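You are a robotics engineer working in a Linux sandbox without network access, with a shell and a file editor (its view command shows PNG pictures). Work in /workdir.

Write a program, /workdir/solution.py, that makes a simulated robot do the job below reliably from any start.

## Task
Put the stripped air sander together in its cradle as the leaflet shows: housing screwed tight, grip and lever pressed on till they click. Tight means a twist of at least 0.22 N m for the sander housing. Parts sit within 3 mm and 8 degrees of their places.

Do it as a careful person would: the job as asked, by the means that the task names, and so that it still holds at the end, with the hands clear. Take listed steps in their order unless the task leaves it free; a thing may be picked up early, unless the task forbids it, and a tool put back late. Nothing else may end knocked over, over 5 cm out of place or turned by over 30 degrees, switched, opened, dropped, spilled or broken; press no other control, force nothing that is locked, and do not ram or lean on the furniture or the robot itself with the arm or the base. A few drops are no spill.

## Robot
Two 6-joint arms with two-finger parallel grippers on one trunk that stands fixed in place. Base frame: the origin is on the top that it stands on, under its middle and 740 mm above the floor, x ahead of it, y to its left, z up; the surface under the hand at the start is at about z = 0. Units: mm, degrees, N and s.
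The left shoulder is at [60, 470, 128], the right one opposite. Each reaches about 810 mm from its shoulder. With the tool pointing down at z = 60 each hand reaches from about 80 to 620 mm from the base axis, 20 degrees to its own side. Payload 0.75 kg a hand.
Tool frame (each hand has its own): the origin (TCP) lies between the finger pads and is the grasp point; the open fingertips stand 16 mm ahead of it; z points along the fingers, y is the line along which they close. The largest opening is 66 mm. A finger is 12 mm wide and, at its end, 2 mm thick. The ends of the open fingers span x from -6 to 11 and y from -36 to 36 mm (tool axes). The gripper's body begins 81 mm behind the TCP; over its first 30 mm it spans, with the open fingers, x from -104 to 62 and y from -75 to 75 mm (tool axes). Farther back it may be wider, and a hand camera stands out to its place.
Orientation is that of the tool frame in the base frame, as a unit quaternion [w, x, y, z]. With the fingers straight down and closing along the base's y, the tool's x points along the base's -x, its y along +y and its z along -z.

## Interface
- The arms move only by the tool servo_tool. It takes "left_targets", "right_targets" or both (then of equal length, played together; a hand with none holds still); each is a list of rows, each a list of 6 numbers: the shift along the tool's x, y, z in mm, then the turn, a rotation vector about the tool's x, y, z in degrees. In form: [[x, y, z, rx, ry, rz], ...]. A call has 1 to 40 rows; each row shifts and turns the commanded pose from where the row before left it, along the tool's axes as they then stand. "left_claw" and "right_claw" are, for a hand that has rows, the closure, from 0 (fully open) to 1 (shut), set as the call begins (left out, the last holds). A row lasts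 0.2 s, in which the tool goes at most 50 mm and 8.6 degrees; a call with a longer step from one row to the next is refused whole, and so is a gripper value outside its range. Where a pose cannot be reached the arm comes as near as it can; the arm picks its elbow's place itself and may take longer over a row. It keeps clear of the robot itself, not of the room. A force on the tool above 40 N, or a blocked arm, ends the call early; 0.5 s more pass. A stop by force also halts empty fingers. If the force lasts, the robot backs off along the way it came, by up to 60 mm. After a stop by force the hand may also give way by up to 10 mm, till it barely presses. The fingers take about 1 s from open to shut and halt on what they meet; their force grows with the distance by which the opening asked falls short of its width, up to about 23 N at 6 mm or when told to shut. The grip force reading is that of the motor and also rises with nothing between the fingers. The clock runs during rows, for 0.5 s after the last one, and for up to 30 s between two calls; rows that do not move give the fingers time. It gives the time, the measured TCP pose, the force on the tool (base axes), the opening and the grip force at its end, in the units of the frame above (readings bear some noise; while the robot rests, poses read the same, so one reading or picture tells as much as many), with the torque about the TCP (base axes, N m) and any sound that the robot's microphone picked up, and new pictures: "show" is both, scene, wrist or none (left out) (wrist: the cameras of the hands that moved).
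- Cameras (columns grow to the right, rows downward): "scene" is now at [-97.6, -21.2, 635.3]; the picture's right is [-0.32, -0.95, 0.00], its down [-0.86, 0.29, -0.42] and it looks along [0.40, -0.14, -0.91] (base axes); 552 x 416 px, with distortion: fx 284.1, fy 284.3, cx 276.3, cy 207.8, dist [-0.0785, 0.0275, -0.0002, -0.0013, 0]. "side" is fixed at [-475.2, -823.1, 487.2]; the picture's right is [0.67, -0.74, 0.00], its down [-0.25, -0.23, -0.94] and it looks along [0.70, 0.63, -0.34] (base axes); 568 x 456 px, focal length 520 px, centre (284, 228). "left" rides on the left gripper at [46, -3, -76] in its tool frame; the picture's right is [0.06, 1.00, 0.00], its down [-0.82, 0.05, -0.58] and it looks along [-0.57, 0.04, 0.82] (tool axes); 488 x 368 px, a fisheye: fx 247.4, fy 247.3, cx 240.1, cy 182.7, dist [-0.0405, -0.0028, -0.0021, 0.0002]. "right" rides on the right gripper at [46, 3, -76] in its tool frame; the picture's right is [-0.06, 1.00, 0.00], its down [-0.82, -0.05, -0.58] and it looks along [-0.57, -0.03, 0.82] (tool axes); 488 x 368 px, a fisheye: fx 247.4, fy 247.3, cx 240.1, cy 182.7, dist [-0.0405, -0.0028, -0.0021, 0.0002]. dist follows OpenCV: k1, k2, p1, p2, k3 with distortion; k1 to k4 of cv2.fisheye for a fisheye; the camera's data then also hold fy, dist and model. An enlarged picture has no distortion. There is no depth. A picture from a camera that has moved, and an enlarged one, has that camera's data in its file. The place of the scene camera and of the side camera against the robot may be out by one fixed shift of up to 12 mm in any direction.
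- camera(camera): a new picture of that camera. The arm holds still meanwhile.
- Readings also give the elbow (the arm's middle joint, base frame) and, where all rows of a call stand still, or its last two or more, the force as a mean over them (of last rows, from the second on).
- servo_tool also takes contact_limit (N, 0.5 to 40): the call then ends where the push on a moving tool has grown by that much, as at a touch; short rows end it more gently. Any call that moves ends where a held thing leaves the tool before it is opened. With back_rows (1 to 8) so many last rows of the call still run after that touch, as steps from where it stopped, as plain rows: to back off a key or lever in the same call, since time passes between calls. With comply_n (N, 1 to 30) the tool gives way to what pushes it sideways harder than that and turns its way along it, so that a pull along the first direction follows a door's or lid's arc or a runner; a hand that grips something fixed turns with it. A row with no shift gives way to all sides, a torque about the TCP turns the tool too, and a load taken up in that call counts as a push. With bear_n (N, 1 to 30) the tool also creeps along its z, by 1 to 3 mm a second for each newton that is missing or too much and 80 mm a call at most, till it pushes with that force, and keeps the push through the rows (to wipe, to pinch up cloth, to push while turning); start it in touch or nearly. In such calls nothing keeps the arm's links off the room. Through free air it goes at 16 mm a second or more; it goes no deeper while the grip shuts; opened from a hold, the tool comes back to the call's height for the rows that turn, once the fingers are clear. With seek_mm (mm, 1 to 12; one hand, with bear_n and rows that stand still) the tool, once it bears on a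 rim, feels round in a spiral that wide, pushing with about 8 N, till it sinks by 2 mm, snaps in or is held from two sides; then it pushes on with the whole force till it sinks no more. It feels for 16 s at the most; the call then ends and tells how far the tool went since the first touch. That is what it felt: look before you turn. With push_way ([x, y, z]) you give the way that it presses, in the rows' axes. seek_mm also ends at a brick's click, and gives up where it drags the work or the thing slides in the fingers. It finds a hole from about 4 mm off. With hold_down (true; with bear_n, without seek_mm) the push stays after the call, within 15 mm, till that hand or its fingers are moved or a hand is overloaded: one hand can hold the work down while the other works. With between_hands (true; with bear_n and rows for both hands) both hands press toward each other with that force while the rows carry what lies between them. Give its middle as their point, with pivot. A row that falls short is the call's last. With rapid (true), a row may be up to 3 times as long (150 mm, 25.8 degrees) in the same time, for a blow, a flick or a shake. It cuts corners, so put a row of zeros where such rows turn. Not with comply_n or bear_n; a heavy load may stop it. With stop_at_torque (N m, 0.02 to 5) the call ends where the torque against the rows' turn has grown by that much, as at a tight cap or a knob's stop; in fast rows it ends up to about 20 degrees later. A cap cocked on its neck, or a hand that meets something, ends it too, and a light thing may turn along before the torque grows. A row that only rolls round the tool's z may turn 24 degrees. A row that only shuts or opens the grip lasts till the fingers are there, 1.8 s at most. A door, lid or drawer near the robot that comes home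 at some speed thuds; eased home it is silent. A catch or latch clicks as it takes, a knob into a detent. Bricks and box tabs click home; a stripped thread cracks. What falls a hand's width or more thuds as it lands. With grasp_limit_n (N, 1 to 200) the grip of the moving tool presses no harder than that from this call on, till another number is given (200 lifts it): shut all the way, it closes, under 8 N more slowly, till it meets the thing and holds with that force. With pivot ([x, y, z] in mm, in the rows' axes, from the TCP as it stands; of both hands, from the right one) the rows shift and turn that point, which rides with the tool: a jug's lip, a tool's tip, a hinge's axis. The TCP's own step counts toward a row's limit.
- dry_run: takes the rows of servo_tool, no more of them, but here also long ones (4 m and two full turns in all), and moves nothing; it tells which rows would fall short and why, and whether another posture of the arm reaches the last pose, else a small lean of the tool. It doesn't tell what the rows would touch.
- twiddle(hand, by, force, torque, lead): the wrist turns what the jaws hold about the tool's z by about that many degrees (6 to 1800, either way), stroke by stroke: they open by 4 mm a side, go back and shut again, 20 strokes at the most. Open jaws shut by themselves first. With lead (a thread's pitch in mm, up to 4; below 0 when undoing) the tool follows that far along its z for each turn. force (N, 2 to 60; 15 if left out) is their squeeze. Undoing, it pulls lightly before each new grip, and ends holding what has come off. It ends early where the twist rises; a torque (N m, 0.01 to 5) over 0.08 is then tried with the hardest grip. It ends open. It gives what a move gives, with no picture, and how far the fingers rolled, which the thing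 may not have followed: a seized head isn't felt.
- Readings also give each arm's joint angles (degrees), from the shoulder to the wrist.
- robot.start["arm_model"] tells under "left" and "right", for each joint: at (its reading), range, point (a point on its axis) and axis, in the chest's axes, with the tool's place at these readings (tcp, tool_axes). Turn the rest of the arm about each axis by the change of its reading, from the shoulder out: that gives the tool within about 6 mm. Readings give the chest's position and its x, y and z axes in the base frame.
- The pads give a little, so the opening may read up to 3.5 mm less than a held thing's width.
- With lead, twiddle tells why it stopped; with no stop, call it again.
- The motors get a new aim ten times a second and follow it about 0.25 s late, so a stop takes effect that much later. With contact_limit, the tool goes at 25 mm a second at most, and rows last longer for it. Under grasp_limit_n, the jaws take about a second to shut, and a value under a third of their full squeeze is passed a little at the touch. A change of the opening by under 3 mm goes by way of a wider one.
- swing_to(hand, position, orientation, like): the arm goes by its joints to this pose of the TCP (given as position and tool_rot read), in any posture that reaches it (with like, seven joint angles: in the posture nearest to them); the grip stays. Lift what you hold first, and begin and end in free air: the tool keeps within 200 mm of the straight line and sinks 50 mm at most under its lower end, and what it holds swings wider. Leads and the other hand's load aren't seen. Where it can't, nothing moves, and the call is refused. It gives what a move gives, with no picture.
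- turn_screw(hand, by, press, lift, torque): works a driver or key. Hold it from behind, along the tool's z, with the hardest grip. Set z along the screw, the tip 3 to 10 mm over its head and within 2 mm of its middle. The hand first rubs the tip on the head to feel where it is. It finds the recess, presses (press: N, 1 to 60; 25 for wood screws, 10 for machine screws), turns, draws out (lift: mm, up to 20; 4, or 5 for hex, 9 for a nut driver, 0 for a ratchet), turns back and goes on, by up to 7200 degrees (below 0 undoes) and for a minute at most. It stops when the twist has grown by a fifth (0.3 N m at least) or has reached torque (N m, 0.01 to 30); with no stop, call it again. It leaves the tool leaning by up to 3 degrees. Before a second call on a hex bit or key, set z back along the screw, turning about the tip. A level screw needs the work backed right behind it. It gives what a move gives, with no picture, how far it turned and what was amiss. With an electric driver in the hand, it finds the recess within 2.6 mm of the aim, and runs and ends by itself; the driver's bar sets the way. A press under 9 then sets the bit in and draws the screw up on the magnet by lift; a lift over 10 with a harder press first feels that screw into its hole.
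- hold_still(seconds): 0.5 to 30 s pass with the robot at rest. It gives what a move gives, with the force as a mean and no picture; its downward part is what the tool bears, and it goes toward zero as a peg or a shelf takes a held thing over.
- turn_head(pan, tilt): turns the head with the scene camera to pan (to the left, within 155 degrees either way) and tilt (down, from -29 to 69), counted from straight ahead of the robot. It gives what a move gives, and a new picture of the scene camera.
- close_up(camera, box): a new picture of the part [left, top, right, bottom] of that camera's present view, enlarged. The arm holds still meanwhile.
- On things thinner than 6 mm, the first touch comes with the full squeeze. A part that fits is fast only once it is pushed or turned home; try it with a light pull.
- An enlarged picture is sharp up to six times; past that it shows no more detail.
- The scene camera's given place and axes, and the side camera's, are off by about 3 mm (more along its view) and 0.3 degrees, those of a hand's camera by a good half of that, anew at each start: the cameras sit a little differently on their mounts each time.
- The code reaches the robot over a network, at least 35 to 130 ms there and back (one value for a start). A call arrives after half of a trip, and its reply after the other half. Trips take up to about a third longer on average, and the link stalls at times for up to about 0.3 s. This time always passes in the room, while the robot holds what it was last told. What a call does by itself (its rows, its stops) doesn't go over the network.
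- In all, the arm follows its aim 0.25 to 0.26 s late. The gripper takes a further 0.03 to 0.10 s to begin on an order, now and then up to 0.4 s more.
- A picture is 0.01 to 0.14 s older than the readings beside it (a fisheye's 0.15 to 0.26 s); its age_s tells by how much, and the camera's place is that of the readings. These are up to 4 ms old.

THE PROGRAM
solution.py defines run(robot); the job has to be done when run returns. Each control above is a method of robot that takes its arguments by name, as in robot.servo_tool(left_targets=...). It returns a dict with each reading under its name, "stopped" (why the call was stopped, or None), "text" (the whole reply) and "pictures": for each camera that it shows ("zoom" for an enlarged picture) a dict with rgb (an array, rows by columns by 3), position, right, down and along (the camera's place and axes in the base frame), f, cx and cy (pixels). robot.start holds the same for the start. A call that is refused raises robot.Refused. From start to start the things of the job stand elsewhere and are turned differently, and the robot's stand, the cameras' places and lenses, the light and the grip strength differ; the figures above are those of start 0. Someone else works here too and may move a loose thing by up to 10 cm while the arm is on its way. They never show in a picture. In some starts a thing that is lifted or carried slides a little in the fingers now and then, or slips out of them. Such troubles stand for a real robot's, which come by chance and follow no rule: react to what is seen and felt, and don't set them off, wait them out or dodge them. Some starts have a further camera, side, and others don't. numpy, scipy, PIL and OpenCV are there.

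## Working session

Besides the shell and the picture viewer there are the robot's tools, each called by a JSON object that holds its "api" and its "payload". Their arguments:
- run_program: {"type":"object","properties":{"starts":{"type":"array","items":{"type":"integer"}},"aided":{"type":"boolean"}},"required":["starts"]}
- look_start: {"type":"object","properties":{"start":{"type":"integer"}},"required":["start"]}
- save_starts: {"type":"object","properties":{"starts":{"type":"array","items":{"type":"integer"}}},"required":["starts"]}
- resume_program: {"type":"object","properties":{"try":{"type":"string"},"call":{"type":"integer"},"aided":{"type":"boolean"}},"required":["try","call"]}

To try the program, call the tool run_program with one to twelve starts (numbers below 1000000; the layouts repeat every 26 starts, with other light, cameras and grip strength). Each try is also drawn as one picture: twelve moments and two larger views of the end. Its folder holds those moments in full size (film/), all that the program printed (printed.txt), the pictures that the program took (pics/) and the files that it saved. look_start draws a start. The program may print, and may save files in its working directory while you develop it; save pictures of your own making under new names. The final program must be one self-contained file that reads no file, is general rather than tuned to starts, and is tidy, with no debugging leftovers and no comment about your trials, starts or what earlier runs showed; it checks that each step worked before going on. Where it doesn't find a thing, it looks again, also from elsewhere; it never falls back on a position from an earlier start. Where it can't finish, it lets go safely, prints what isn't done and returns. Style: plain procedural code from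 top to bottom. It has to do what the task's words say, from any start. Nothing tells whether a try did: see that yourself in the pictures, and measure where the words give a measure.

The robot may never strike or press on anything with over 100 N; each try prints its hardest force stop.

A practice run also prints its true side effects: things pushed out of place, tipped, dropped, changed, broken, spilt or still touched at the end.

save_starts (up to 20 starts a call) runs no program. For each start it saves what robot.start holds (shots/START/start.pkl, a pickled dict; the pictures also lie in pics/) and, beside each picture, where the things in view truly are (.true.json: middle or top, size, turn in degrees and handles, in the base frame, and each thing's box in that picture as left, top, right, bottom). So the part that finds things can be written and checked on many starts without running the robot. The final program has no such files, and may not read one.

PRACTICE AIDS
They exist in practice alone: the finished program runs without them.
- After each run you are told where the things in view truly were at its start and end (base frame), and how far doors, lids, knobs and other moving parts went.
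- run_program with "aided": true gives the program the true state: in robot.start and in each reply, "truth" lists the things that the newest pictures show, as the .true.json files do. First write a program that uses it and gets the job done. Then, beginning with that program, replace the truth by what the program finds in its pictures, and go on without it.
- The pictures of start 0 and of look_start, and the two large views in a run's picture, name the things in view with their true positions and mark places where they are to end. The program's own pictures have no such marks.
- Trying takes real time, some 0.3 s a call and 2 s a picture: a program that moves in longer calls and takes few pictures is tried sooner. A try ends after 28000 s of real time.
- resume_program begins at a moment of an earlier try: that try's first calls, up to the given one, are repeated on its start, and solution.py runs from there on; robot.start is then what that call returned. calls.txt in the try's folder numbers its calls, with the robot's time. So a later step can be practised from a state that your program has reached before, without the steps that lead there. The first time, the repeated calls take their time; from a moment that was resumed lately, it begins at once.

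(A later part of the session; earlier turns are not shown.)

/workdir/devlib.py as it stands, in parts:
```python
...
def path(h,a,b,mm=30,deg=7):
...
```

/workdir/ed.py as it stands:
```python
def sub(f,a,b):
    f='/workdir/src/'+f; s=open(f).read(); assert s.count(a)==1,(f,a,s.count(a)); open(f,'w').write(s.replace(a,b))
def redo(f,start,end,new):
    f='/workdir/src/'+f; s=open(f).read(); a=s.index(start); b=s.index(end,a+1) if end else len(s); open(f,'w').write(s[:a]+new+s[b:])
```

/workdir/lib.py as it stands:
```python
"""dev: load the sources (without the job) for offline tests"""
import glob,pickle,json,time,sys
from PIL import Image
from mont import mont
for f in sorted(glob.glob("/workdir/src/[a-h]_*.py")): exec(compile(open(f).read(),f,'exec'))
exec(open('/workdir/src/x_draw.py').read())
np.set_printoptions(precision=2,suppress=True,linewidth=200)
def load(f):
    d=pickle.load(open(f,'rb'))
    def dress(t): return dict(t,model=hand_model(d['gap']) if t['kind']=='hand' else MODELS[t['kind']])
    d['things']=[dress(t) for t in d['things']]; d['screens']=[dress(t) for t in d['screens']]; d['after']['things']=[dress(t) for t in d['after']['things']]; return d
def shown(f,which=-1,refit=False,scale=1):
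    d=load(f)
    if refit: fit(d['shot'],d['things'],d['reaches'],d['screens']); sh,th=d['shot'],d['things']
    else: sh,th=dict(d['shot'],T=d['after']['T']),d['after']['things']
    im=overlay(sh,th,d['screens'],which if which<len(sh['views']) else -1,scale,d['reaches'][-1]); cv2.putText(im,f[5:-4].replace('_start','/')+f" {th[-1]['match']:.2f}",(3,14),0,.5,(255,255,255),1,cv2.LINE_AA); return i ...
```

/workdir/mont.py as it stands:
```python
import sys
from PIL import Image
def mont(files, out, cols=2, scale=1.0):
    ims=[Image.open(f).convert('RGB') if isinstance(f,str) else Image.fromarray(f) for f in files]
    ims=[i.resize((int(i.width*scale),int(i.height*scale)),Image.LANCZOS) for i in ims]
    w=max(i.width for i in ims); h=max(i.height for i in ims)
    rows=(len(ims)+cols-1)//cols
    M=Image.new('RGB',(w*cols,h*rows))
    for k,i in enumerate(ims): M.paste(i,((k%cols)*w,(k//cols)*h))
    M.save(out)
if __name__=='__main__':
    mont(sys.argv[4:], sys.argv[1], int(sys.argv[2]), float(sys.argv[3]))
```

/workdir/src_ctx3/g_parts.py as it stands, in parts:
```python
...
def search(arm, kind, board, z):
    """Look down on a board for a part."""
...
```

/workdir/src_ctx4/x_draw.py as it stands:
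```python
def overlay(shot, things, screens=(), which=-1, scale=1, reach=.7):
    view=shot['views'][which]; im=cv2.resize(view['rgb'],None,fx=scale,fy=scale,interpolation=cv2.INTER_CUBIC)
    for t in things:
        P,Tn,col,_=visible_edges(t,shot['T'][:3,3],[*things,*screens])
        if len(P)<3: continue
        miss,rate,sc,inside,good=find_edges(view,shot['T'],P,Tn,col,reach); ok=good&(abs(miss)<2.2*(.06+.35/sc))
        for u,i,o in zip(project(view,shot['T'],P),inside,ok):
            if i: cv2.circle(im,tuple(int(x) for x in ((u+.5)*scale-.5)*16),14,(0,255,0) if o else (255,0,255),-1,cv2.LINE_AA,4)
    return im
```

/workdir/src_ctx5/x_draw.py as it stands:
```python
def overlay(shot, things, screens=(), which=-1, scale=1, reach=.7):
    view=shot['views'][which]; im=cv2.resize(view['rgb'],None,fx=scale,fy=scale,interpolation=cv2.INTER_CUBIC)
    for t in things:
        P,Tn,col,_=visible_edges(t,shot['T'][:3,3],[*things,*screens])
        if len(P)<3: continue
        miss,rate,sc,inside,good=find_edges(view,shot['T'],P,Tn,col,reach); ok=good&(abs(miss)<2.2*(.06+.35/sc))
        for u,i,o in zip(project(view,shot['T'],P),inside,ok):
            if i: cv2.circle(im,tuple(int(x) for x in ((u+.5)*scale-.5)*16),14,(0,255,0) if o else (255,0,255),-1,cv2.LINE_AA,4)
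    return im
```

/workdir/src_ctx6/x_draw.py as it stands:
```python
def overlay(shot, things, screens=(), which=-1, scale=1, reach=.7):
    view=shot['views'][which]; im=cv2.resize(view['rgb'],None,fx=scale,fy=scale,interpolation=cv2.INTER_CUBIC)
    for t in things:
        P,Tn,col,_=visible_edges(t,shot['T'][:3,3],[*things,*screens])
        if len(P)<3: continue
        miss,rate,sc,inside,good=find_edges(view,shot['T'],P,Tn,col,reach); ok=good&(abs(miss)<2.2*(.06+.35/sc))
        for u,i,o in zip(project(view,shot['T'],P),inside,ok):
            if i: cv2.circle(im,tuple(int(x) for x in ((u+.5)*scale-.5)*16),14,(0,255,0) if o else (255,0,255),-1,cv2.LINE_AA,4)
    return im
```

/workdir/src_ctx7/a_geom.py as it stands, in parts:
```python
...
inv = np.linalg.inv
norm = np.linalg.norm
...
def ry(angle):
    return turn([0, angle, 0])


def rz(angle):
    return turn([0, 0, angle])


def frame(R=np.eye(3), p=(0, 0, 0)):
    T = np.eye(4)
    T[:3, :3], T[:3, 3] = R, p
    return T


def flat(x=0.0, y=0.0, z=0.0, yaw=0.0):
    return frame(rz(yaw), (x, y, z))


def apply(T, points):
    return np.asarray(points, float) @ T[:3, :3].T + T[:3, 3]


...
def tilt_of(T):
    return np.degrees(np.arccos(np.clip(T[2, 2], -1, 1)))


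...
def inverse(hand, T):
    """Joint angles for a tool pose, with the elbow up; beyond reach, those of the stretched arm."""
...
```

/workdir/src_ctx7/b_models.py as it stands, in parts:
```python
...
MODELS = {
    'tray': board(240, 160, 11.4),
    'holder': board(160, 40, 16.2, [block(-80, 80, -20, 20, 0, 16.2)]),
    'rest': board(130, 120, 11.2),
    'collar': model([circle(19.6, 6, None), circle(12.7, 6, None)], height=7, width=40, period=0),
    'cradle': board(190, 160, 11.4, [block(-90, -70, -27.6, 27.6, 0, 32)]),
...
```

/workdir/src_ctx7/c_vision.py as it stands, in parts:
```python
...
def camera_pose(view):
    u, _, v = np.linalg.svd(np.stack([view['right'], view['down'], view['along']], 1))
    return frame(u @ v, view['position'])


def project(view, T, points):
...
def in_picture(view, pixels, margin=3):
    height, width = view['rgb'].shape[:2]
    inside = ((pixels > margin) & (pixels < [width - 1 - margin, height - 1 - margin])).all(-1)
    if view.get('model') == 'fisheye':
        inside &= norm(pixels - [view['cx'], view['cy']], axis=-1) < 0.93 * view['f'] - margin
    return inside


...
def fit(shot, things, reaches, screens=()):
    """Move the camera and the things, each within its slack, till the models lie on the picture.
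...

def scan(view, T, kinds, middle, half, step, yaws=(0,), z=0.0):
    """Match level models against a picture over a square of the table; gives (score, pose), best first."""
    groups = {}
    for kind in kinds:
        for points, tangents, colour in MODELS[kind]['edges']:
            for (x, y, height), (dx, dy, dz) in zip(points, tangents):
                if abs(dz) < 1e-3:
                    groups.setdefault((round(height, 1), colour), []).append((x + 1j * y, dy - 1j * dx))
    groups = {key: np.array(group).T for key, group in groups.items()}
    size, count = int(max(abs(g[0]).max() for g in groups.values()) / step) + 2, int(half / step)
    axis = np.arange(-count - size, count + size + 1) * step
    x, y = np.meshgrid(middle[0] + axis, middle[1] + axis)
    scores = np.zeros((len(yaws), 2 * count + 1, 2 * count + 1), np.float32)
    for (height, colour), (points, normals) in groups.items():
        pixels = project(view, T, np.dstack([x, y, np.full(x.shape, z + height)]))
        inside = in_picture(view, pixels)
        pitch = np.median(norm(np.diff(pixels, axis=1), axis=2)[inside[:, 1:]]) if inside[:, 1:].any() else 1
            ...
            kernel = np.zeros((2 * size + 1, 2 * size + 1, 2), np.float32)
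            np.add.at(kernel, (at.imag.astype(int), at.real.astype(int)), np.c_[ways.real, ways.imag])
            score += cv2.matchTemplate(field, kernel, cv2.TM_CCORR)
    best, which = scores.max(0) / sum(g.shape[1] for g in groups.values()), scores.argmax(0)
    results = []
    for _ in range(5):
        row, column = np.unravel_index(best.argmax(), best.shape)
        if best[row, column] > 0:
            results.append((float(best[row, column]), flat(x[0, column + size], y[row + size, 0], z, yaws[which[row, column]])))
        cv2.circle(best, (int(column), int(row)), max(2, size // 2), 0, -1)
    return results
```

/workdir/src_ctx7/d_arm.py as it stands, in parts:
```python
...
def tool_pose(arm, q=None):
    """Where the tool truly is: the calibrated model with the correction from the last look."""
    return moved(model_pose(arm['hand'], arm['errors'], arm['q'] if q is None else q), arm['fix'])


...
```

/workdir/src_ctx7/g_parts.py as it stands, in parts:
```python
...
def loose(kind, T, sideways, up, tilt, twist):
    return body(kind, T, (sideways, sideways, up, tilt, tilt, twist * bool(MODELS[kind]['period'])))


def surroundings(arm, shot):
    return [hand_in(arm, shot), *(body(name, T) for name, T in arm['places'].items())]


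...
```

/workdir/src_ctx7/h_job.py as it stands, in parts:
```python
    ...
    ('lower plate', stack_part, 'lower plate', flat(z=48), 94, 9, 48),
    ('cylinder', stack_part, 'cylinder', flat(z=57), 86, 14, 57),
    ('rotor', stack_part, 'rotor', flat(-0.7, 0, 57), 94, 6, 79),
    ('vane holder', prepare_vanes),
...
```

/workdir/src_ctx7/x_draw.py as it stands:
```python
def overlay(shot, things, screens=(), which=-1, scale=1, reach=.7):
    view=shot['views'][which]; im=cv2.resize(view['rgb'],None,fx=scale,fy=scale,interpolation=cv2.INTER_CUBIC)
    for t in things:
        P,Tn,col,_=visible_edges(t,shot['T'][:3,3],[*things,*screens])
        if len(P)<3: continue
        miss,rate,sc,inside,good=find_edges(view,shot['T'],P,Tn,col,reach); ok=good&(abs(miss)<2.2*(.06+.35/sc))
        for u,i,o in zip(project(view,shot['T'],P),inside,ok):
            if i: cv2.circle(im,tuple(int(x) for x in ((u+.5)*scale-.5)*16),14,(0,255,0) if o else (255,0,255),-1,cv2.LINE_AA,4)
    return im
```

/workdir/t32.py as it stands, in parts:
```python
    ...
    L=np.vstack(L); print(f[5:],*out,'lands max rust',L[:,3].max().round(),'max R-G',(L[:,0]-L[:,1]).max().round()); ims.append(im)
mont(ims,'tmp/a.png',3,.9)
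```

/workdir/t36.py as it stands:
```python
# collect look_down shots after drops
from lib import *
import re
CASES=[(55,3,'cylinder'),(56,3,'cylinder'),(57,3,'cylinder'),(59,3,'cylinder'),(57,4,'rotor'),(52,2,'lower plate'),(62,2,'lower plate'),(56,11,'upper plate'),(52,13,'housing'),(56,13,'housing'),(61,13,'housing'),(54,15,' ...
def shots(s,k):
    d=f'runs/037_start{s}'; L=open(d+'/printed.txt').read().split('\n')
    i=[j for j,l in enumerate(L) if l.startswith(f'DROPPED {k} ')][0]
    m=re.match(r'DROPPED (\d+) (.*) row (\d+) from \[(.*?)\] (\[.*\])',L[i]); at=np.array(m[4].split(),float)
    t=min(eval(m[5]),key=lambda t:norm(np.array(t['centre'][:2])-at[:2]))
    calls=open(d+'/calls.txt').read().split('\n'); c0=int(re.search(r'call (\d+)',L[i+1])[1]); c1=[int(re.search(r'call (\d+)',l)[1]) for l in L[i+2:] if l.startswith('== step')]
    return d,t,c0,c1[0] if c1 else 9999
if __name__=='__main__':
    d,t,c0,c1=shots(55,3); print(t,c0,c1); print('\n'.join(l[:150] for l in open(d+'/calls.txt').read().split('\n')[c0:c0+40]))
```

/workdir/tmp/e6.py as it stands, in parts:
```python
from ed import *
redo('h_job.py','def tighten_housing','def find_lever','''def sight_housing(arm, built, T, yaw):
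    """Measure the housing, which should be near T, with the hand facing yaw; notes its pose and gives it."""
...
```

```bash
cd /workdir && cat > tmp/e1.py <<'E'
from ed import *
sub('h_job.py',"'cylinder', flat(z=57), 86","'cylinder', flat(0.6, 0, 57), 86")
sub('h_job.py',"flat(-0.7, 0, 57)","flat(-1, 0, 57)")
E
PYTHONPATH=. python3 tmp/e1.py
cat > t38.py <<'E'
# gather shots that show the dropped part -> tmp/askew.pkl
from t36 import *
import os
def view(f):
    v=json.load(open(f[:-3]+'json')); v['rgb']=np.array(Image.open(f).convert('RGB')); return {k:(np.array(x) if k in('position','right','down','along') else x) for k,x in v.items()}
out=[]
for s,k,kind in CASES:
    d,t,c0,c1=shots(s,k); c=np.array(t['centre']); logs={}
    for l in open(d+'/printed.txt'):
        m=re.search(r'\[(f\d+_\w+) c(\d+)\]',l)
        if m and c0<int(m[2])<=min(c1,c0+45): logs[int(m[2])]=m[1]
    got=[]; head=[]
    for n in range(c0+1,min(c1,c0+45)+1):
        f=f'{d}/pics/{n:03d}_zoom.png'
        if not os.path.exists(f): continue
        v=view(f); T=camera_pose(v)
        if not in_picture(v,project(v,T,c[None]),30)[0]: continue
        if T[2,3]>600: head.append(v); continue
        if n in logs: L=load(f'{d}/{logs[n]}.pkl'); got.append((n,'cal',dict(L['shot'],T=L['after']['T'],slack=np.zeros(6)),L['screens']))
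        elif os.path.exists(g:=f'{d}/pics/{n-1:03d}_left.png') or os.path.exists(g:=f'{d}/pics/{n-1:03d}_right.png'): got.append((n,'raw',dict(views=[view(g),v],T=T,slack=np.zeros(6)),[]))
    print(s,k,kind,c,t['tilt'],[(g[0],g[1],int(g[2]['T'][2,3])) for g in got],len(head))
    out.append((s,k,kind,t,got,head))
pickle.dump(out,open('tmp/askew.pkl','wb'))
E
python3 t38.py
```

```text
55 3 cylinder [299.  67.  24.] 18 [(245, 'raw', 289), (275, 'raw', 290), (278, 'raw', 278)] 1
56 3 cylinder [287.  90.  21.] 26 [(154, 'raw', 289), (187, 'raw', 289), (190, 'raw', 273)] 2
57 3 cylinder [223. -90.  68.] 0 [(167, 'raw', 178), (181, 'raw', 192), (182, 'cal', 285), (189, 'raw', 252)] 3
59 3 cylinder [269. -39.  68.] 0 [(172, 'raw', 193), (188, 'raw', 205), (196, 'raw', 273)] 1
57 4 rotor [264.  45.  17.] 26 [(256, 'raw', 285), (265, 'raw', 284), (293, 'raw', 287)] 1
52 2 lower plate [ 220. -101.   83.] 164 [(106, 'raw', 180), (120, 'raw', 190), (128, 'cal', 292)] 5
62 2 lower plate [269. -50.  83.] 163 [(146, 'raw', 193), (160, 'raw', 206), (161, 'cal', 291), (168, 'raw', 274)] 3
56 11 upper plate [283.  44.  35.] 21 [(298, 'raw', 290), (327, 'cal', 292)] 2
52 13 housing [ 329. -309.   31.] 21 [(427, 'raw', 252), (444, 'raw', 274), (447, 'raw', 173)] 3
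56 13 housing [268. -88.  70.] 22 [(512, 'cal', 272), (528, 'raw', 246)] 4
61 13 housing [265. -86.  81.] 20 [(523, 'raw', 270), (541, 'raw', 243), (542, 'cal', 220)] 3
54 15 grip [ 265. -102.  118.] 12 [(433, 'raw', 217), (456, 'raw', 219)] 1
55 17 lever [271. -54. 101.] 19 [(872, 'raw', 206)] 2
52 12 bearing [193.  40.  13.] 49 [(347, 'raw', 287), (350, 'raw', 115)] 1
```

```bash
cd /workdir && cat > t39.py <<'E'
from lib import *
D=pickle.load(open('tmp/askew.pkl','rb'))
for s,k,kind,t,got,head in D:
    c=np.array(t['centre']); h=MODELS[kind]['height']; res=[]
    yaws=np.arange(0,MODELS[kind]['period'] or 1,6)
    for v,T in [(g[2]['views'][-1],g[2]['T']) for g in got if g[2]['T'][2,3]>240][:2]+[(v,camera_pose(v)) for v in head[:1]]:
        z=max(0,round((c[2]-h/2)/25)*25)
        # centre of the view on that level
        mid=T[:3,3]+T[:3,2]*(z+h-T[2,3])/T[2,2]
        for step in (1.5,3):
            r=scan(v,T,[kind],mid,135,step,yaws,z); top=project(v,T,c[None]+[0,0,h/2])[0]
            d=[norm(project(v,T,apply(P,[[0,0,h]]))[0]-top)*norm(c-T[:3,3])/v['f'] for _,P in r]; i=int(np.argmin(d))
            res.append(f"{'H' if T[2,3]>600 else ''}#{i} d{d[i]:.0f} {r[i][0]:.2f}/{r[0][0]:.2f}")
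    print(s,k,kind,t['tilt'],' | '.join(res))
E
time python3 t39.py
```

```text
55 3 cylinder 18 #1 d41 0.46/0.78 | #1 d41 0.55/0.76 | #1 d7 0.44/0.65 | #1 d6 0.52/0.78 | H#1 d4 0.41/0.42 | H#0 d3 0.44/0.44
56 3 cylinder 26 #4 d75 0.32/0.76 | #1 d127 0.65/0.80 | #4 d60 0.31/0.62 | #4 d26 0.36/0.79 | H#0 d234 0.25/0.25 | H#1 d232 0.24/0.26
57 3 cylinder 0 #0 d449 0.65/0.65 | #3 d361 0.38/0.72 | #1 d8 0.38/0.59 | #1 d2 0.44/0.66 | H#0 d7 0.55/0.55 | H#0 d6 0.59/0.59
59 3 cylinder 0 #1 d8 0.50/0.56 | #0 d8 0.58/0.58 | H#0 d5 0.52/0.52 | H#0 d4 0.57/0.57
57 4 rotor 26 #2 d57 0.30/0.60 | #0 d79 0.42/0.42 | #4 d73 0.28/0.63 | #0 d78 0.44/0.44 | H#4 d4 0.28/0.63 | H#4 d11 0.25/0.45
52 2 lower plate 164 #3 d252 0.39/0.62 | #3 d250 0.37/0.60 | H#0 d3 0.66/0.66 | H#0 d4 0.65/0.65
62 2 lower plate 163 #4 d328 0.40/0.63 | #1 d342 0.57/0.67 | #0 d6 0.55/0.55 | #0 d8 0.58/0.58 | H#0 d1 0.62/0.62 | H#0 d1 0.65/0.65
56 11 upper plate 21 #3 d121 0.31/0.53 | #4 d74 0.30/0.67 | #2 d96 0.33/0.54 | #4 d76 0.29/0.67 | H#4 d45 0.33/0.55 | H#2 d45 0.41/0.55
52 13 housing 21 #0 d7 0.56/0.56 | #0 d9 0.68/0.68 | #0 d22 0.86/0.86 | #0 d22 0.83/0.83 | H#4 d116 0.02/0.07 | H#3 d117 0.03/0.08
56 13 housing 22 #3 d26 0.34/0.69 | #1 d23 0.41/0.67 | #1 d12 0.34/0.35 | #1 d26 0.41/0.44 | H#0 d53 0.34/0.34 | H#1 d53 0.33/0.35
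61 13 housing 20 #3 d4 0.28/0.44 | #0 d28 0.47/0.47 | #2 d19 0.34/0.35 | #1 d21 0.43/0.43 | H#1 d44 0.51/0.54 | H#3 d34 0.36/0.63
54 15 grip 12 H#0 d4 0.75/0.75 | H#0 d4 0.71/0.71
55 17 lever 19 H#2 d37 0.41/0.53 | H#4 d23 0.38/0.48
52 12 bearing 49 #0 d23 0.84/0.84 | #0 d23 0.64/0.64 | H#0 d10 0.49/0.49 | H#0 d7 0.46/0.46
real	0m21.974s
user	0m21.690s
sys	0m0.325s
```

```bash
cd /workdir && cat > tmp/e2.py <<'E'
from ed import *
sub('c_vision.py','''def scan(view, T, kinds, middle, half, step, yaws=(0,), z=0.0):
    """Match level models against a picture over a square of the table; gives (score, pose), best first."""
    groups = {}
    for kind in kinds:
        for points, tangents, colour in MODELS[kind]['edges']:
            for (x, y, height), (dx, dy, dz) in zip(points, tangents):
                if abs(dz) < 1e-3:
                    groups.setdefault((round(height, 1), colour), []).append((x + 1j * y, dy - 1j * dx))
''','''def scan(view, T, kinds, middle, half, step, yaws=(0,), z=0.0, tilt=np.eye(3)):
    """Match models against a picture over a square of the table; gives (score, pose), best first."""
    groups, layer = {}, 0.1 if tilt[2, 2] == 1 else 4
    for kind in kinds:
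        for points, tangents, colour in MODELS[kind]['edges']:
            level = abs(tangents[:, 2]) < 1e-3
            for (x, y, height), (dx, dy, _) in zip(points[level] @ tilt.T, tangents[level] @ tilt.T):
                groups.setdefault((layer * round(height / layer), colour), []).append((x + 1j * y, dy - 1j * dx))
''')
sub('c_vision.py','''            results.append((float(best[row, column]), flat(x[0, column + size], y[row + size, 0], z, yaws[which[row, column]])))
''','''            pose = flat(x[0, column + size], y[row + size, 0], z, yaws[which[row, column]]) @ frame(tilt)
            results.append((float(best[row, column]), pose))
''')
E
PYTHONPATH=. python3 tmp/e2.py
python3 - <<'E'
import re
s=open('t38.py').read()
s=s.replace("got.append((n,'raw',dict(views=[view(g),v],T=T,slack=np.zeros(6)),[]))","""
            arm=dict(B['left' if 'left' in g else 'right']); arm['q']=inverse(arm['hand'],T@inv(arm['mount'])); arm['gap']=66 if T[2,3]>240 else 60
            sh=dict(views=[view(g),v],T=tool_pose(arm)@arm['mount'],slack=np.zeros(6)); got.append((n,'raw',sh,[{k:x for k,x in b.items()} for b in surroundings(arm,sh)]))""")
s=s.replace("    got=[]; head=[]","    got=[]; head=[]; B=pickle.load(open(f'{d}/state_{k}d.pkl','rb'))[2]")
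open('t38.py','w').write(s)
E
python3 t38.py >/dev/null
cat > t39.py <<'E'
from lib import *
D=pickle.load(open('tmp/askew.pkl','rb'))
def askew(shot,kind,place,screens,N=12):
    period=MODELS[kind]['period']
    found=[f for tilt in (10,24) for spin in np.arange(0,period or 1,period/6 if kind!='lever' and period else 20) for z in range(12,110,24)
           for f in scan(shot['views'][-1],shot['T'],[kind],place,135,3,np.arange(0,360,30),z,ry(tilt)@rz(spin))]
    found.sort(key=lambda f:-f[0]); out=[]
    for sc,T in found:
        if len(out)>=N: break
        a=apply(T,[0,0,MODELS[kind]['height']]); px=project(shot['views'][-1],shot['T'],a)
        if sum(norm(px-o[2])<20 for o in out)>=3: continue
        part=loose(kind,T,8,12,10,30)
        fit(shot,[part],(4,3,2,2,1.5,1,0.7),screens); out.append((sc,part,px))
    return out
ims=[]
for s,k,kind,t,got,head in D:
    c=np.array(t['centre']); h=MODELS[kind]['height']
    for n,how,shot,screens in [g for g in got if g[2]['T'][2,3]>200][:2]:
        v,T=shot['views'][-1],shot['T']; hh,ww=v['rgb'].shape[:2]; ray=T[:3,:3]@[(ww/2-v['cx'])/v['f'],(hh/2-v['cy'])/v['f'],1]; mid=T[:3,3]+ray*(25-T[2,3])/ray[2]
        t0=time.time(); out=askew(shot,kind,mid,screens); off={'housing':[28,0,32],'lever':[0,0,24]}.get(kind,[0,0,h/2])
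        r=sorted([(p['match'],i,sc,norm(apply(p['T'],off)-c),tilt_of(p['T']),p['seen']) for i,(sc,p,_) in enumerate(out)],reverse=True)
        print(s,k,kind,t['tilt'],n,f'off{norm(mid[:2]-c[:2]):.0f} {time.time()-t0:.0f}s',' | '.join(f'm{a:.2f}/{n_} #{i} s{sc:.2f} d{d:.0f} t{tl:.0f}' for a,i,sc,d,tl,n_ in r[:3]),flush=True)
        im=overlay(shot,[out[r[0][1]][1]],screens); cv2.putText(im,f'{s} {kind} {n}',(3,14),0,.5,(255,255,255),1,cv2.LINE_AA); ims.append(im)
mont(ims,'tmp/a.png',6,.55)
E
time python3 t39.py
```

```text
55 3 cylinder 18 245 off135 10s m0.65/333 #4 s0.77 d125 t15 | m0.53/333 #3 s0.77 d126 t11 | m0.50/333 #1 s0.77 d132 t10
55 3 cylinder 18 275 off134 10s m0.63/333 #2 s0.76 d125 t5 | m0.45/333 #7 s0.54 d12 t8 | m0.43/333 #3 s0.76 d211 t3
56 3 cylinder 26 154 off139 10s m0.64/333 #1 s0.80 d151 t14 | m0.60/333 #0 s0.80 d152 t9 | m0.55/333 #2 s0.80 d152 t9
56 3 cylinder 26 187 off140 10s m0.50/333 #2 s0.79 d153 t15 | m0.43/333 #3 s0.79 d204 t8 | m0.41/333 #5 s0.79 d203 t8
57 3 cylinder 0 182 off341 9s m0.46/333 #1 s0.80 d355 t15 | m0.46/323 #4 s0.78 d275 t9 | m0.44/333 #2 s0.80 d361 t7
57 3 cylinder 0 189 off19 9s m0.69/333 #5 s0.50 d11 t0 | m0.50/333 #0 s0.73 d34 t18 | m0.47/333 #1 s0.73 d35 t17
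59 3 cylinder 0 188 off41 9s m0.51/333 #1 s0.68 d20 t10 | m0.48/333 #2 s0.68 d32 t10 | m0.47/333 #0 s0.71 d33 t9
59 3 cylinder 0 196 off12 8s m0.49/333 #1 s0.68 d50 t13 | m0.48/333 #0 s0.72 d23 t15 | m0.47/333 #2 s0.67 d22 t19
57 4 rotor 26 256 off51 6s m0.95/158 #1 s0.50 d56 t1 | m0.94/158 #0 s0.50 d57 t3 | m0.87/158 #2 s0.49 d54 t23
57 4 rotor 26 265 off135 6s m0.99/158 #0 s0.50 d53 t4 | m0.92/158 #2 s0.48 d57 t1 | m0.85/158 #1 s0.49 d50 t9
52 2 lower plate 164 128 off263 8s m0.95/249 #1 s0.78 d339 t2 | m0.95/249 #0 s0.79 d339 t1 | m0.83/261 #2 s0.78 d339 t2
62 2 lower plate 163 160 off28 8s m0.92/261 #4 s0.51 d4 t17 | m0.89/261 #7 s0.49 d4 t17 | m0.62/261 #6 s0.50 d176 t1
62 2 lower plate 163 161 off371 8s m0.83/261 #2 s0.72 d344 t3 | m0.83/261 #0 s0.75 d344 t3 | m0.83/261 #1 s0.73 d344 t3
56 11 upper plate 21 298 off186 6s m0.44/296 #3 s0.69 d249 t22 | m0.41/296 #4 s0.69 d248 t14 | m0.40/296 #6 s0.62 d263 t20
56 11 upper plate 21 327 off186 7s m0.43/296 #6 s0.69 d265 t15 | m0.43/296 #7 s0.69 d265 t14 | m0.41/296 #8 s0.69 d264 t14
52 13 housing 21 427 off247 14s m0.37/420 #8 s0.49 d125 t3 | m0.36/425 #1 s0.54 d233 t8 | m0.36/381 #5 s0.53 d319 t23
52 13 housing 21 444 off23 15s m0.87/421 #0 s0.79 d14 t1 | m0.86/421 #1 s0.73 d14 t1 | m0.68/427 #2 s0.71 d17 t2
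56 13 housing 22 512 off11 15s m0.51/360 #0 s0.69 d17 t13 | m0.50/356 #1 s0.68 d40 t15 | m0.31/325 #11 s0.40 d87 t25
56 13 housing 22 528 off42 15s m0.84/354 #2 s0.54 d68 t4 | m0.84/354 #3 s0.52 d68 t4 | m0.84/354 #0 s0.56 d68 t4
61 13 housing 20 523 off132 14s m0.59/419 #2 s0.66 d107 t3 | m0.41/433 #0 s0.69 d104 t4 | m0.37/312 #5 s0.46 d48 t10
61 13 housing 20 541 off36 15s m0.85/353 #0 s0.59 d58 t0 | m0.85/353 #1 s0.58 d58 t0 | m0.78/350 #2 s0.55 d58 t0
54 15 grip 12 433 off2 1s m0.49/230 #0 s0.65 d22 t13 | m0.47/230 #3 s0.63 d39 t22 | m0.46/231 #6 s0.57 d29 t20
54 15 grip 12 456 off5 1s m0.87/230 #5 s0.47 d14 t1 | m0.41/213 #6 s0.45 d162 t30 | m0.34/225 #8 s0.44 d124 t14
55 17 lever 19 872 off2 33s m0.67/171 #6 s0.57 d61 t5 | m0.64/197 #8 s0.55 d76 t24 | m0.62/197 #2 s0.59 d51 t9
52 12 bearing 49 347 off132 1s m1.00/84 #2 s0.47 d50 t7 | m1.00/83 #0 s0.61 d44 t2 | m0.93/80 #1 s0.58 d43 t13
real	4m10.831s
user	4m8.264s
sys	0m0.550s
```

View /workdir/tmp/a.png

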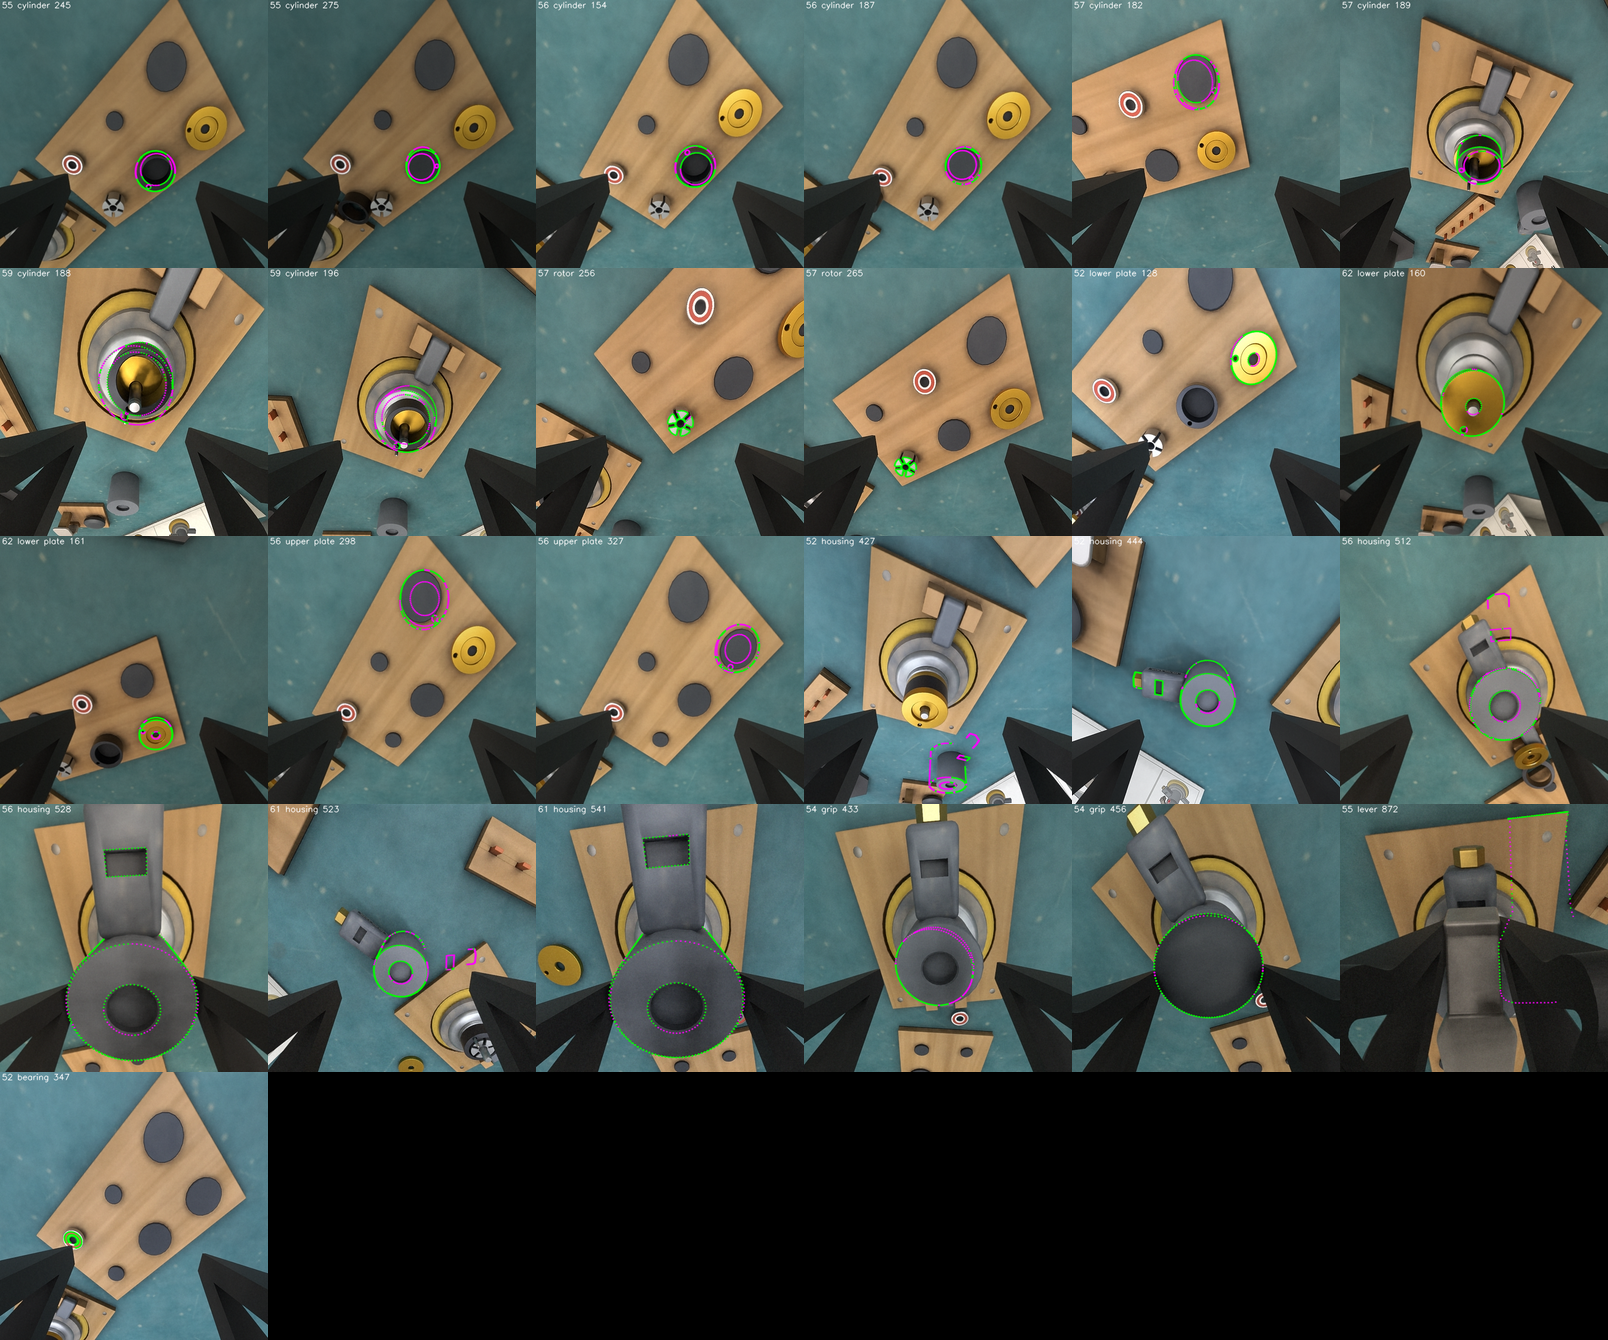

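```bash
cd /workdir && python3 - <<'E'
s=open('t38.py').read()
s=s.replace("    for n in range(c0+1","""    P=sorted(glob.glob(d+'/pics/*.png'),key=lambda f:int(os.path.basename(f).split('_')[0]))[4:]; C=[int(l.split()[0]) for l in open(d+'/calls.txt') if l.split()[-1] in('camera','close_up','turn_head')]
    P=[p for p in P if not os.path.basename(p).startswith('000')]; P=P if len(P)==len(C) else print(len(P),len(C)) or P; F=dict(zip(C,P))
    for n in range(c0+1""")
s=s.replace("f=f'{d}/pics/{n:03d}_zoom.png'","f=F.get(n,'')").replace("if not os.path.exists(f): continue","if 'zoom' not in f: continue")
s=s.replace("os.path.exists(g:=f'{d}/pics/{n-1:03d}_left.png') or os.path.exists(g:=f'{d}/pics/{n-1:03d}_right.png')","(g:=F.get(n-1,'')).endswith(('left.png','right.png'))")
open('t38.py','w').write(s)
E
python3 t38.py; ls runs/037_start55/pics/*.png | sed -n 1,14p | xargs -n1 basename | tr '\n' ' '; head -14 runs/037_start55/calls.txt
```

```text
55 3 cylinder [299.  67.  24.] 18 [(241, 'cal', 290), (244, 'cal', 275), (258, 'cal', 289), (261, 'cal', 289), (264, 'cal', 290), (267, 'cal', 290), (279, 'cal', 289)] 2
56 3 cylinder [287.  90.  21.] 26 [(158, 'cal', 293), (161, 'cal', 275), (175, 'cal', 292), (178, 'cal', 292), (184, 'cal', 279), (196, 'cal', 292)] 3
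57 3 cylinder [223. -90.  68.] 0 [(155, 'raw', 194), (156, 'cal', 190), (162, 'cal', 251), (185, 'cal', 283), (193, 'raw', 196), (194, 'cal', 192)] 4
59 3 cylinder [269. -39.  68.] 0 [(160, 'raw', 205), (161, 'cal', 205), (167, 'cal', 273), (190, 'cal', 275), (198, 'raw', 206), (199, 'cal', 205)] 1
57 4 rotor [264.  45.  17.] 26 [(258, 'cal', 286), (275, 'cal', 284), (286, 'cal', 285)] 3
52 2 lower plate [ 220. -101.   83.] 164 [(101, 'raw', 191), (102, 'cal', 193), (108, 'cal', 259), (131, 'cal', 243), (139, 'raw', 191), (140, 'cal', 193)] 4
62 2 lower plate [269. -50.  83.] 163 [(137, 'raw', 203), (138, 'cal', 205), (144, 'cal', 274), (175, 'raw', 204), (176, 'cal', 206)] 2
56 11 upper plate [283.  44.  35.] 21 [(289, 'cal', 293), (292, 'cal', 277), (312, 'cal', 292), (327, 'cal', 292)] 2
52 13 housing [ 329. -309.   31.] 21 [(449, 'cal', 272)] 4
56 13 housing [268. -88.  70.] 22 [(497, 'raw', 221), (498, 'cal', 223), (512, 'cal', 272), (529, 'raw', 221), (530, 'cal', 223)] 5
61 13 housing [265. -86.  81.] 20 [(509, 'raw', 220), (510, 'cal', 220), (524, 'cal', 269), (541, 'raw', 220), (542, 'cal', 220)] 3
54 15 grip [ 265. -102.  118.] 12 [(428, 'raw', 231), (429, 'cal', 232), (435, 'cal', 285), (466, 'raw', 233), (467, 'cal', 234)] 2
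55 17 lever [271. -54. 101.] 19 [(835, 'raw', 242), (836, 'cal', 244), (850, 'raw', 243), (851, 'cal', 245), (857, 'cal', 286), (871, 'cal', 285)] 2
52 12 bearing [193.  40.  13.] 49 [(335, 'raw', 289), (352, 'cal', 291), (367, 'raw', 290)] 2
000_left.png 000_right.png 000_scene.png 000_side.png 003_scene.png 004_zoom.png 005_zoom.png 006_zoom.png 007_zoom.png 010_right.png 011_zoom.png 012_right.png 013_zoom.png 016_right.png 1 1.8 s swing_to
2 3.4 s swing_to
3 4.4 s turn_head
4 7.1 s close_up
5 8.5 s close_up
6 9.1 s close_up
7 9.7 s close_up
8 11.9 s servo_tool
9 12.0 s camera
10 12.1 s close_up
11 12.2 s camera
12 12.3 s close_up
13 15.9 s servo_tool
14 16.0 s camera
```

```bash
cd /workdir && cat > t39.py <<'E'
from lib import *
D=pickle.load(open('tmp/askew.pkl','rb'))
def askew(shot,kind,place,screens,N=24):
    period=MODELS[kind]['period']; view=shot['views'][-1]
    spins=np.arange(0,period or 1,{'lever':30,'housing':45,'cylinder':90,'rotor':12}.get(kind,360))
    found=[f for tilt in (10,24) for spin in spins for z in range(12,110,24)
           for f in scan(view,shot['T'],[kind],place,135,3,np.arange(0,360,20),z,ry(tilt)@rz(spin))]
    found.sort(key=lambda f:-f[0]); out=[]
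    for sc,T in found:
        if len(out)>=N: break
        a=apply(T,[0,0,MODELS[kind]['height']]); px=project(view,shot['T'],a)
        if sum(norm(px-o[2])<25 for o in out)>=4: continue
        part=loose(kind,T,8,12,10,30)
        fit(shot,[part],(4,3,2,2,1.5,1),screens)
        if period:
            for _,t in scan(view,inv(part['T'])@shot['T'],[kind],(0,0),1,1,np.arange(0,period,4))[:1]: part['T']=part['T']@t
        fit(shot,[part],(2,1.5,1,.7),screens)
        out.append((sc,part,px))
    return out
ims=[]
for s,k,kind,t,got,head in D:
    c=np.array(t['centre']); h=MODELS[kind]['height']; G=[]
    for n,how,shot,screens in got:
        v,T=shot['views'][-1],shot['T']; hh,ww=v['rgb'].shape[:2]; ray=T[:3,:3]@[(ww/2-v['cx'])/v['f'],(hh/2-v['cy'])/v['f'],1]; mid=T[:3,3]+ray*(25-T[2,3])/ray[2]
        if T[2,3]>248 and norm(mid[:2]-c[:2])<170: G.append((n,shot,[dict(x,model=x.get('model') or MODELS[x['kind']]) for x in screens],mid))
    for n,shot,screens,mid in G[:2]:
        t0=time.time(); out=askew(shot,kind,mid,screens); off={'housing':[28,0,32],'lever':[0,0,24]}.get(kind,[0,0,h/2])
        r=sorted([(p['match'],i,sc,norm(apply(p['T'],off)-c),tilt_of(p['T']),p['seen']) for i,(sc,p,_) in enumerate(out)],reverse=True)
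        print(s,k,kind,t['tilt'],n,f'off{norm(mid[:2]-c[:2]):.0f} {time.time()-t0:.0f}s',' | '.join(f'm{a:.2f}/{n_} #{i} s{sc:.2f} d{d:.0f} t{tl:.0f}' for a,i,sc,d,tl,n_ in r[:3]),flush=True)
        im=overlay(shot,[out[r[0][1]][1]],screens); cv2.putText(im,f'{s} {kind} {n}',(3,14),0,.5,(255,255,255),1,cv2.LINE_AA); ims.append(im)
mont(ims,'tmp/a.png',6,.55)
E
time python3 t39.py
```

```text
55 3 cylinder 18 241 off135 11s m0.64/333 #1 s0.77 d126 t6 | m0.50/333 #3 s0.77 d124 t20 | m0.46/333 #5 s0.76 d214 t1
55 3 cylinder 18 244 off107 12s m0.60/328 #0 s0.55 d11 t7 | m0.40/333 #4 s0.54 d24 t7 | m0.39/333 #9 s0.41 d126 t17
56 3 cylinder 26 158 off140 11s m0.59/333 #5 s0.79 d152 t5 | m0.44/333 #4 s0.79 d151 t5 | m0.43/333 #3 s0.79 d203 t4
56 3 cylinder 26 161 off132 11s m0.68/209 #4 s0.47 d16 t10 | m0.66/205 #7 s0.45 d18 t9 | m0.50/220 #6 s0.46 d10 t11
57 3 cylinder 0 162 off18 11s m0.71/333 #5 s0.48 d11 t1 | m0.53/333 #19 s0.39 d129 t22 | m0.49/333 #1 s0.73 d30 t17
59 3 cylinder 0 167 off11 11s m0.58/333 #3 s0.66 d18 t36 | m0.50/333 #1 s0.68 d50 t13 | m0.47/333 #0 s0.68 d30 t8
59 3 cylinder 0 190 off22 12s m0.47/333 #11 s0.47 d22 t22 | m0.46/333 #1 s0.67 d28 t15 | m0.46/333 #9 s0.49 d38 t11
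57 4 rotor 26 258 off134 11s m0.41/158 #2 s0.35 d212 t3 | m0.40/158 #3 s0.35 d212 t3 | m0.38/158 #20 s0.29 d143 t16
57 4 rotor 26 275 off21 11s m0.80/158 #3 s0.41 d10 t26 | m0.80/158 #2 s0.45 d10 t26 | m0.80/158 #1 s0.48 d10 t26
52 2 lower plate 164 108 off21 6s m0.93/261 #0 s0.73 d4 t17 | m0.93/261 #3 s0.63 d4 t17 | m0.93/261 #1 s0.67 d4 t17
62 2 lower plate 163 144 off14 6s m0.86/261 #5 s0.52 d4 t17 | m0.86/261 #0 s0.57 d4 t17 | m0.86/261 #1 s0.56 d4 t17
56 11 upper plate 21 292 off86 5s m0.89/292 #6 s0.51 d6 t19 | m0.89/292 #7 s0.51 d6 t19 | m0.78/224 #2 s0.57 d5 t29
56 11 upper plate 21 312 off23 5s m0.99/296 #10 s0.49 d5 t18 | m0.99/293 #9 s0.50 d5 t16 | m0.99/284 #7 s0.51 d5 t17
52 13 housing 21 449 off127 33s m0.34/335 #5 s0.50 d185 t9 | m0.32/371 #11 s0.45 d152 t25 | m0.31/306 #19 s0.42 d152 t31
56 13 housing 22 512 off11 32s m0.62/357 #3 s0.67 d11 t22 | m0.62/358 #0 s0.71 d12 t22 | m0.50/359 #2 s0.67 d17 t14
61 13 housing 20 524 off16 34s m0.66/377 #1 s0.55 d8 t16 | m0.52/382 #0 s0.56 d12 t18 | m0.42/405 #2 s0.55 d12 t11
54 15 grip 12 435 off18 2s m0.74/230 #2 s0.58 d9 t13 | m0.58/230 #19 s0.39 d36 t4 | m0.53/230 #0 s0.65 d15 t4
55 17 lever 19 857 off15 37s m0.85/197 #7 s0.59 d0 t17 | m0.69/197 #0 s0.63 d44 t7 | m0.68/197 #13 s0.58 d8 t10
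55 17 lever 19 871 off88 36s m0.84/197 #4 s0.61 d2 t18 | m0.72/197 #3 s0.61 d76 t23 | m0.68/197 #23 s0.53 d39 t5
52 12 bearing 49 335 off132 2s m0.42/92 #4 s0.37 d79 t17 | m0.38/101 #0 s0.39 d124 t4 | m0.36/101 #9 s0.35 d106 t8
52 12 bearing 49 352 off7 2s m0.50/101 #15 s0.34 d151 t7 | m0.42/101 #8 s0.36 d54 t19 | m0.39/101 #19 s0.30 d43 t8
real	4m59.475s
user	4m58.239s
sys	0m0.443s
```

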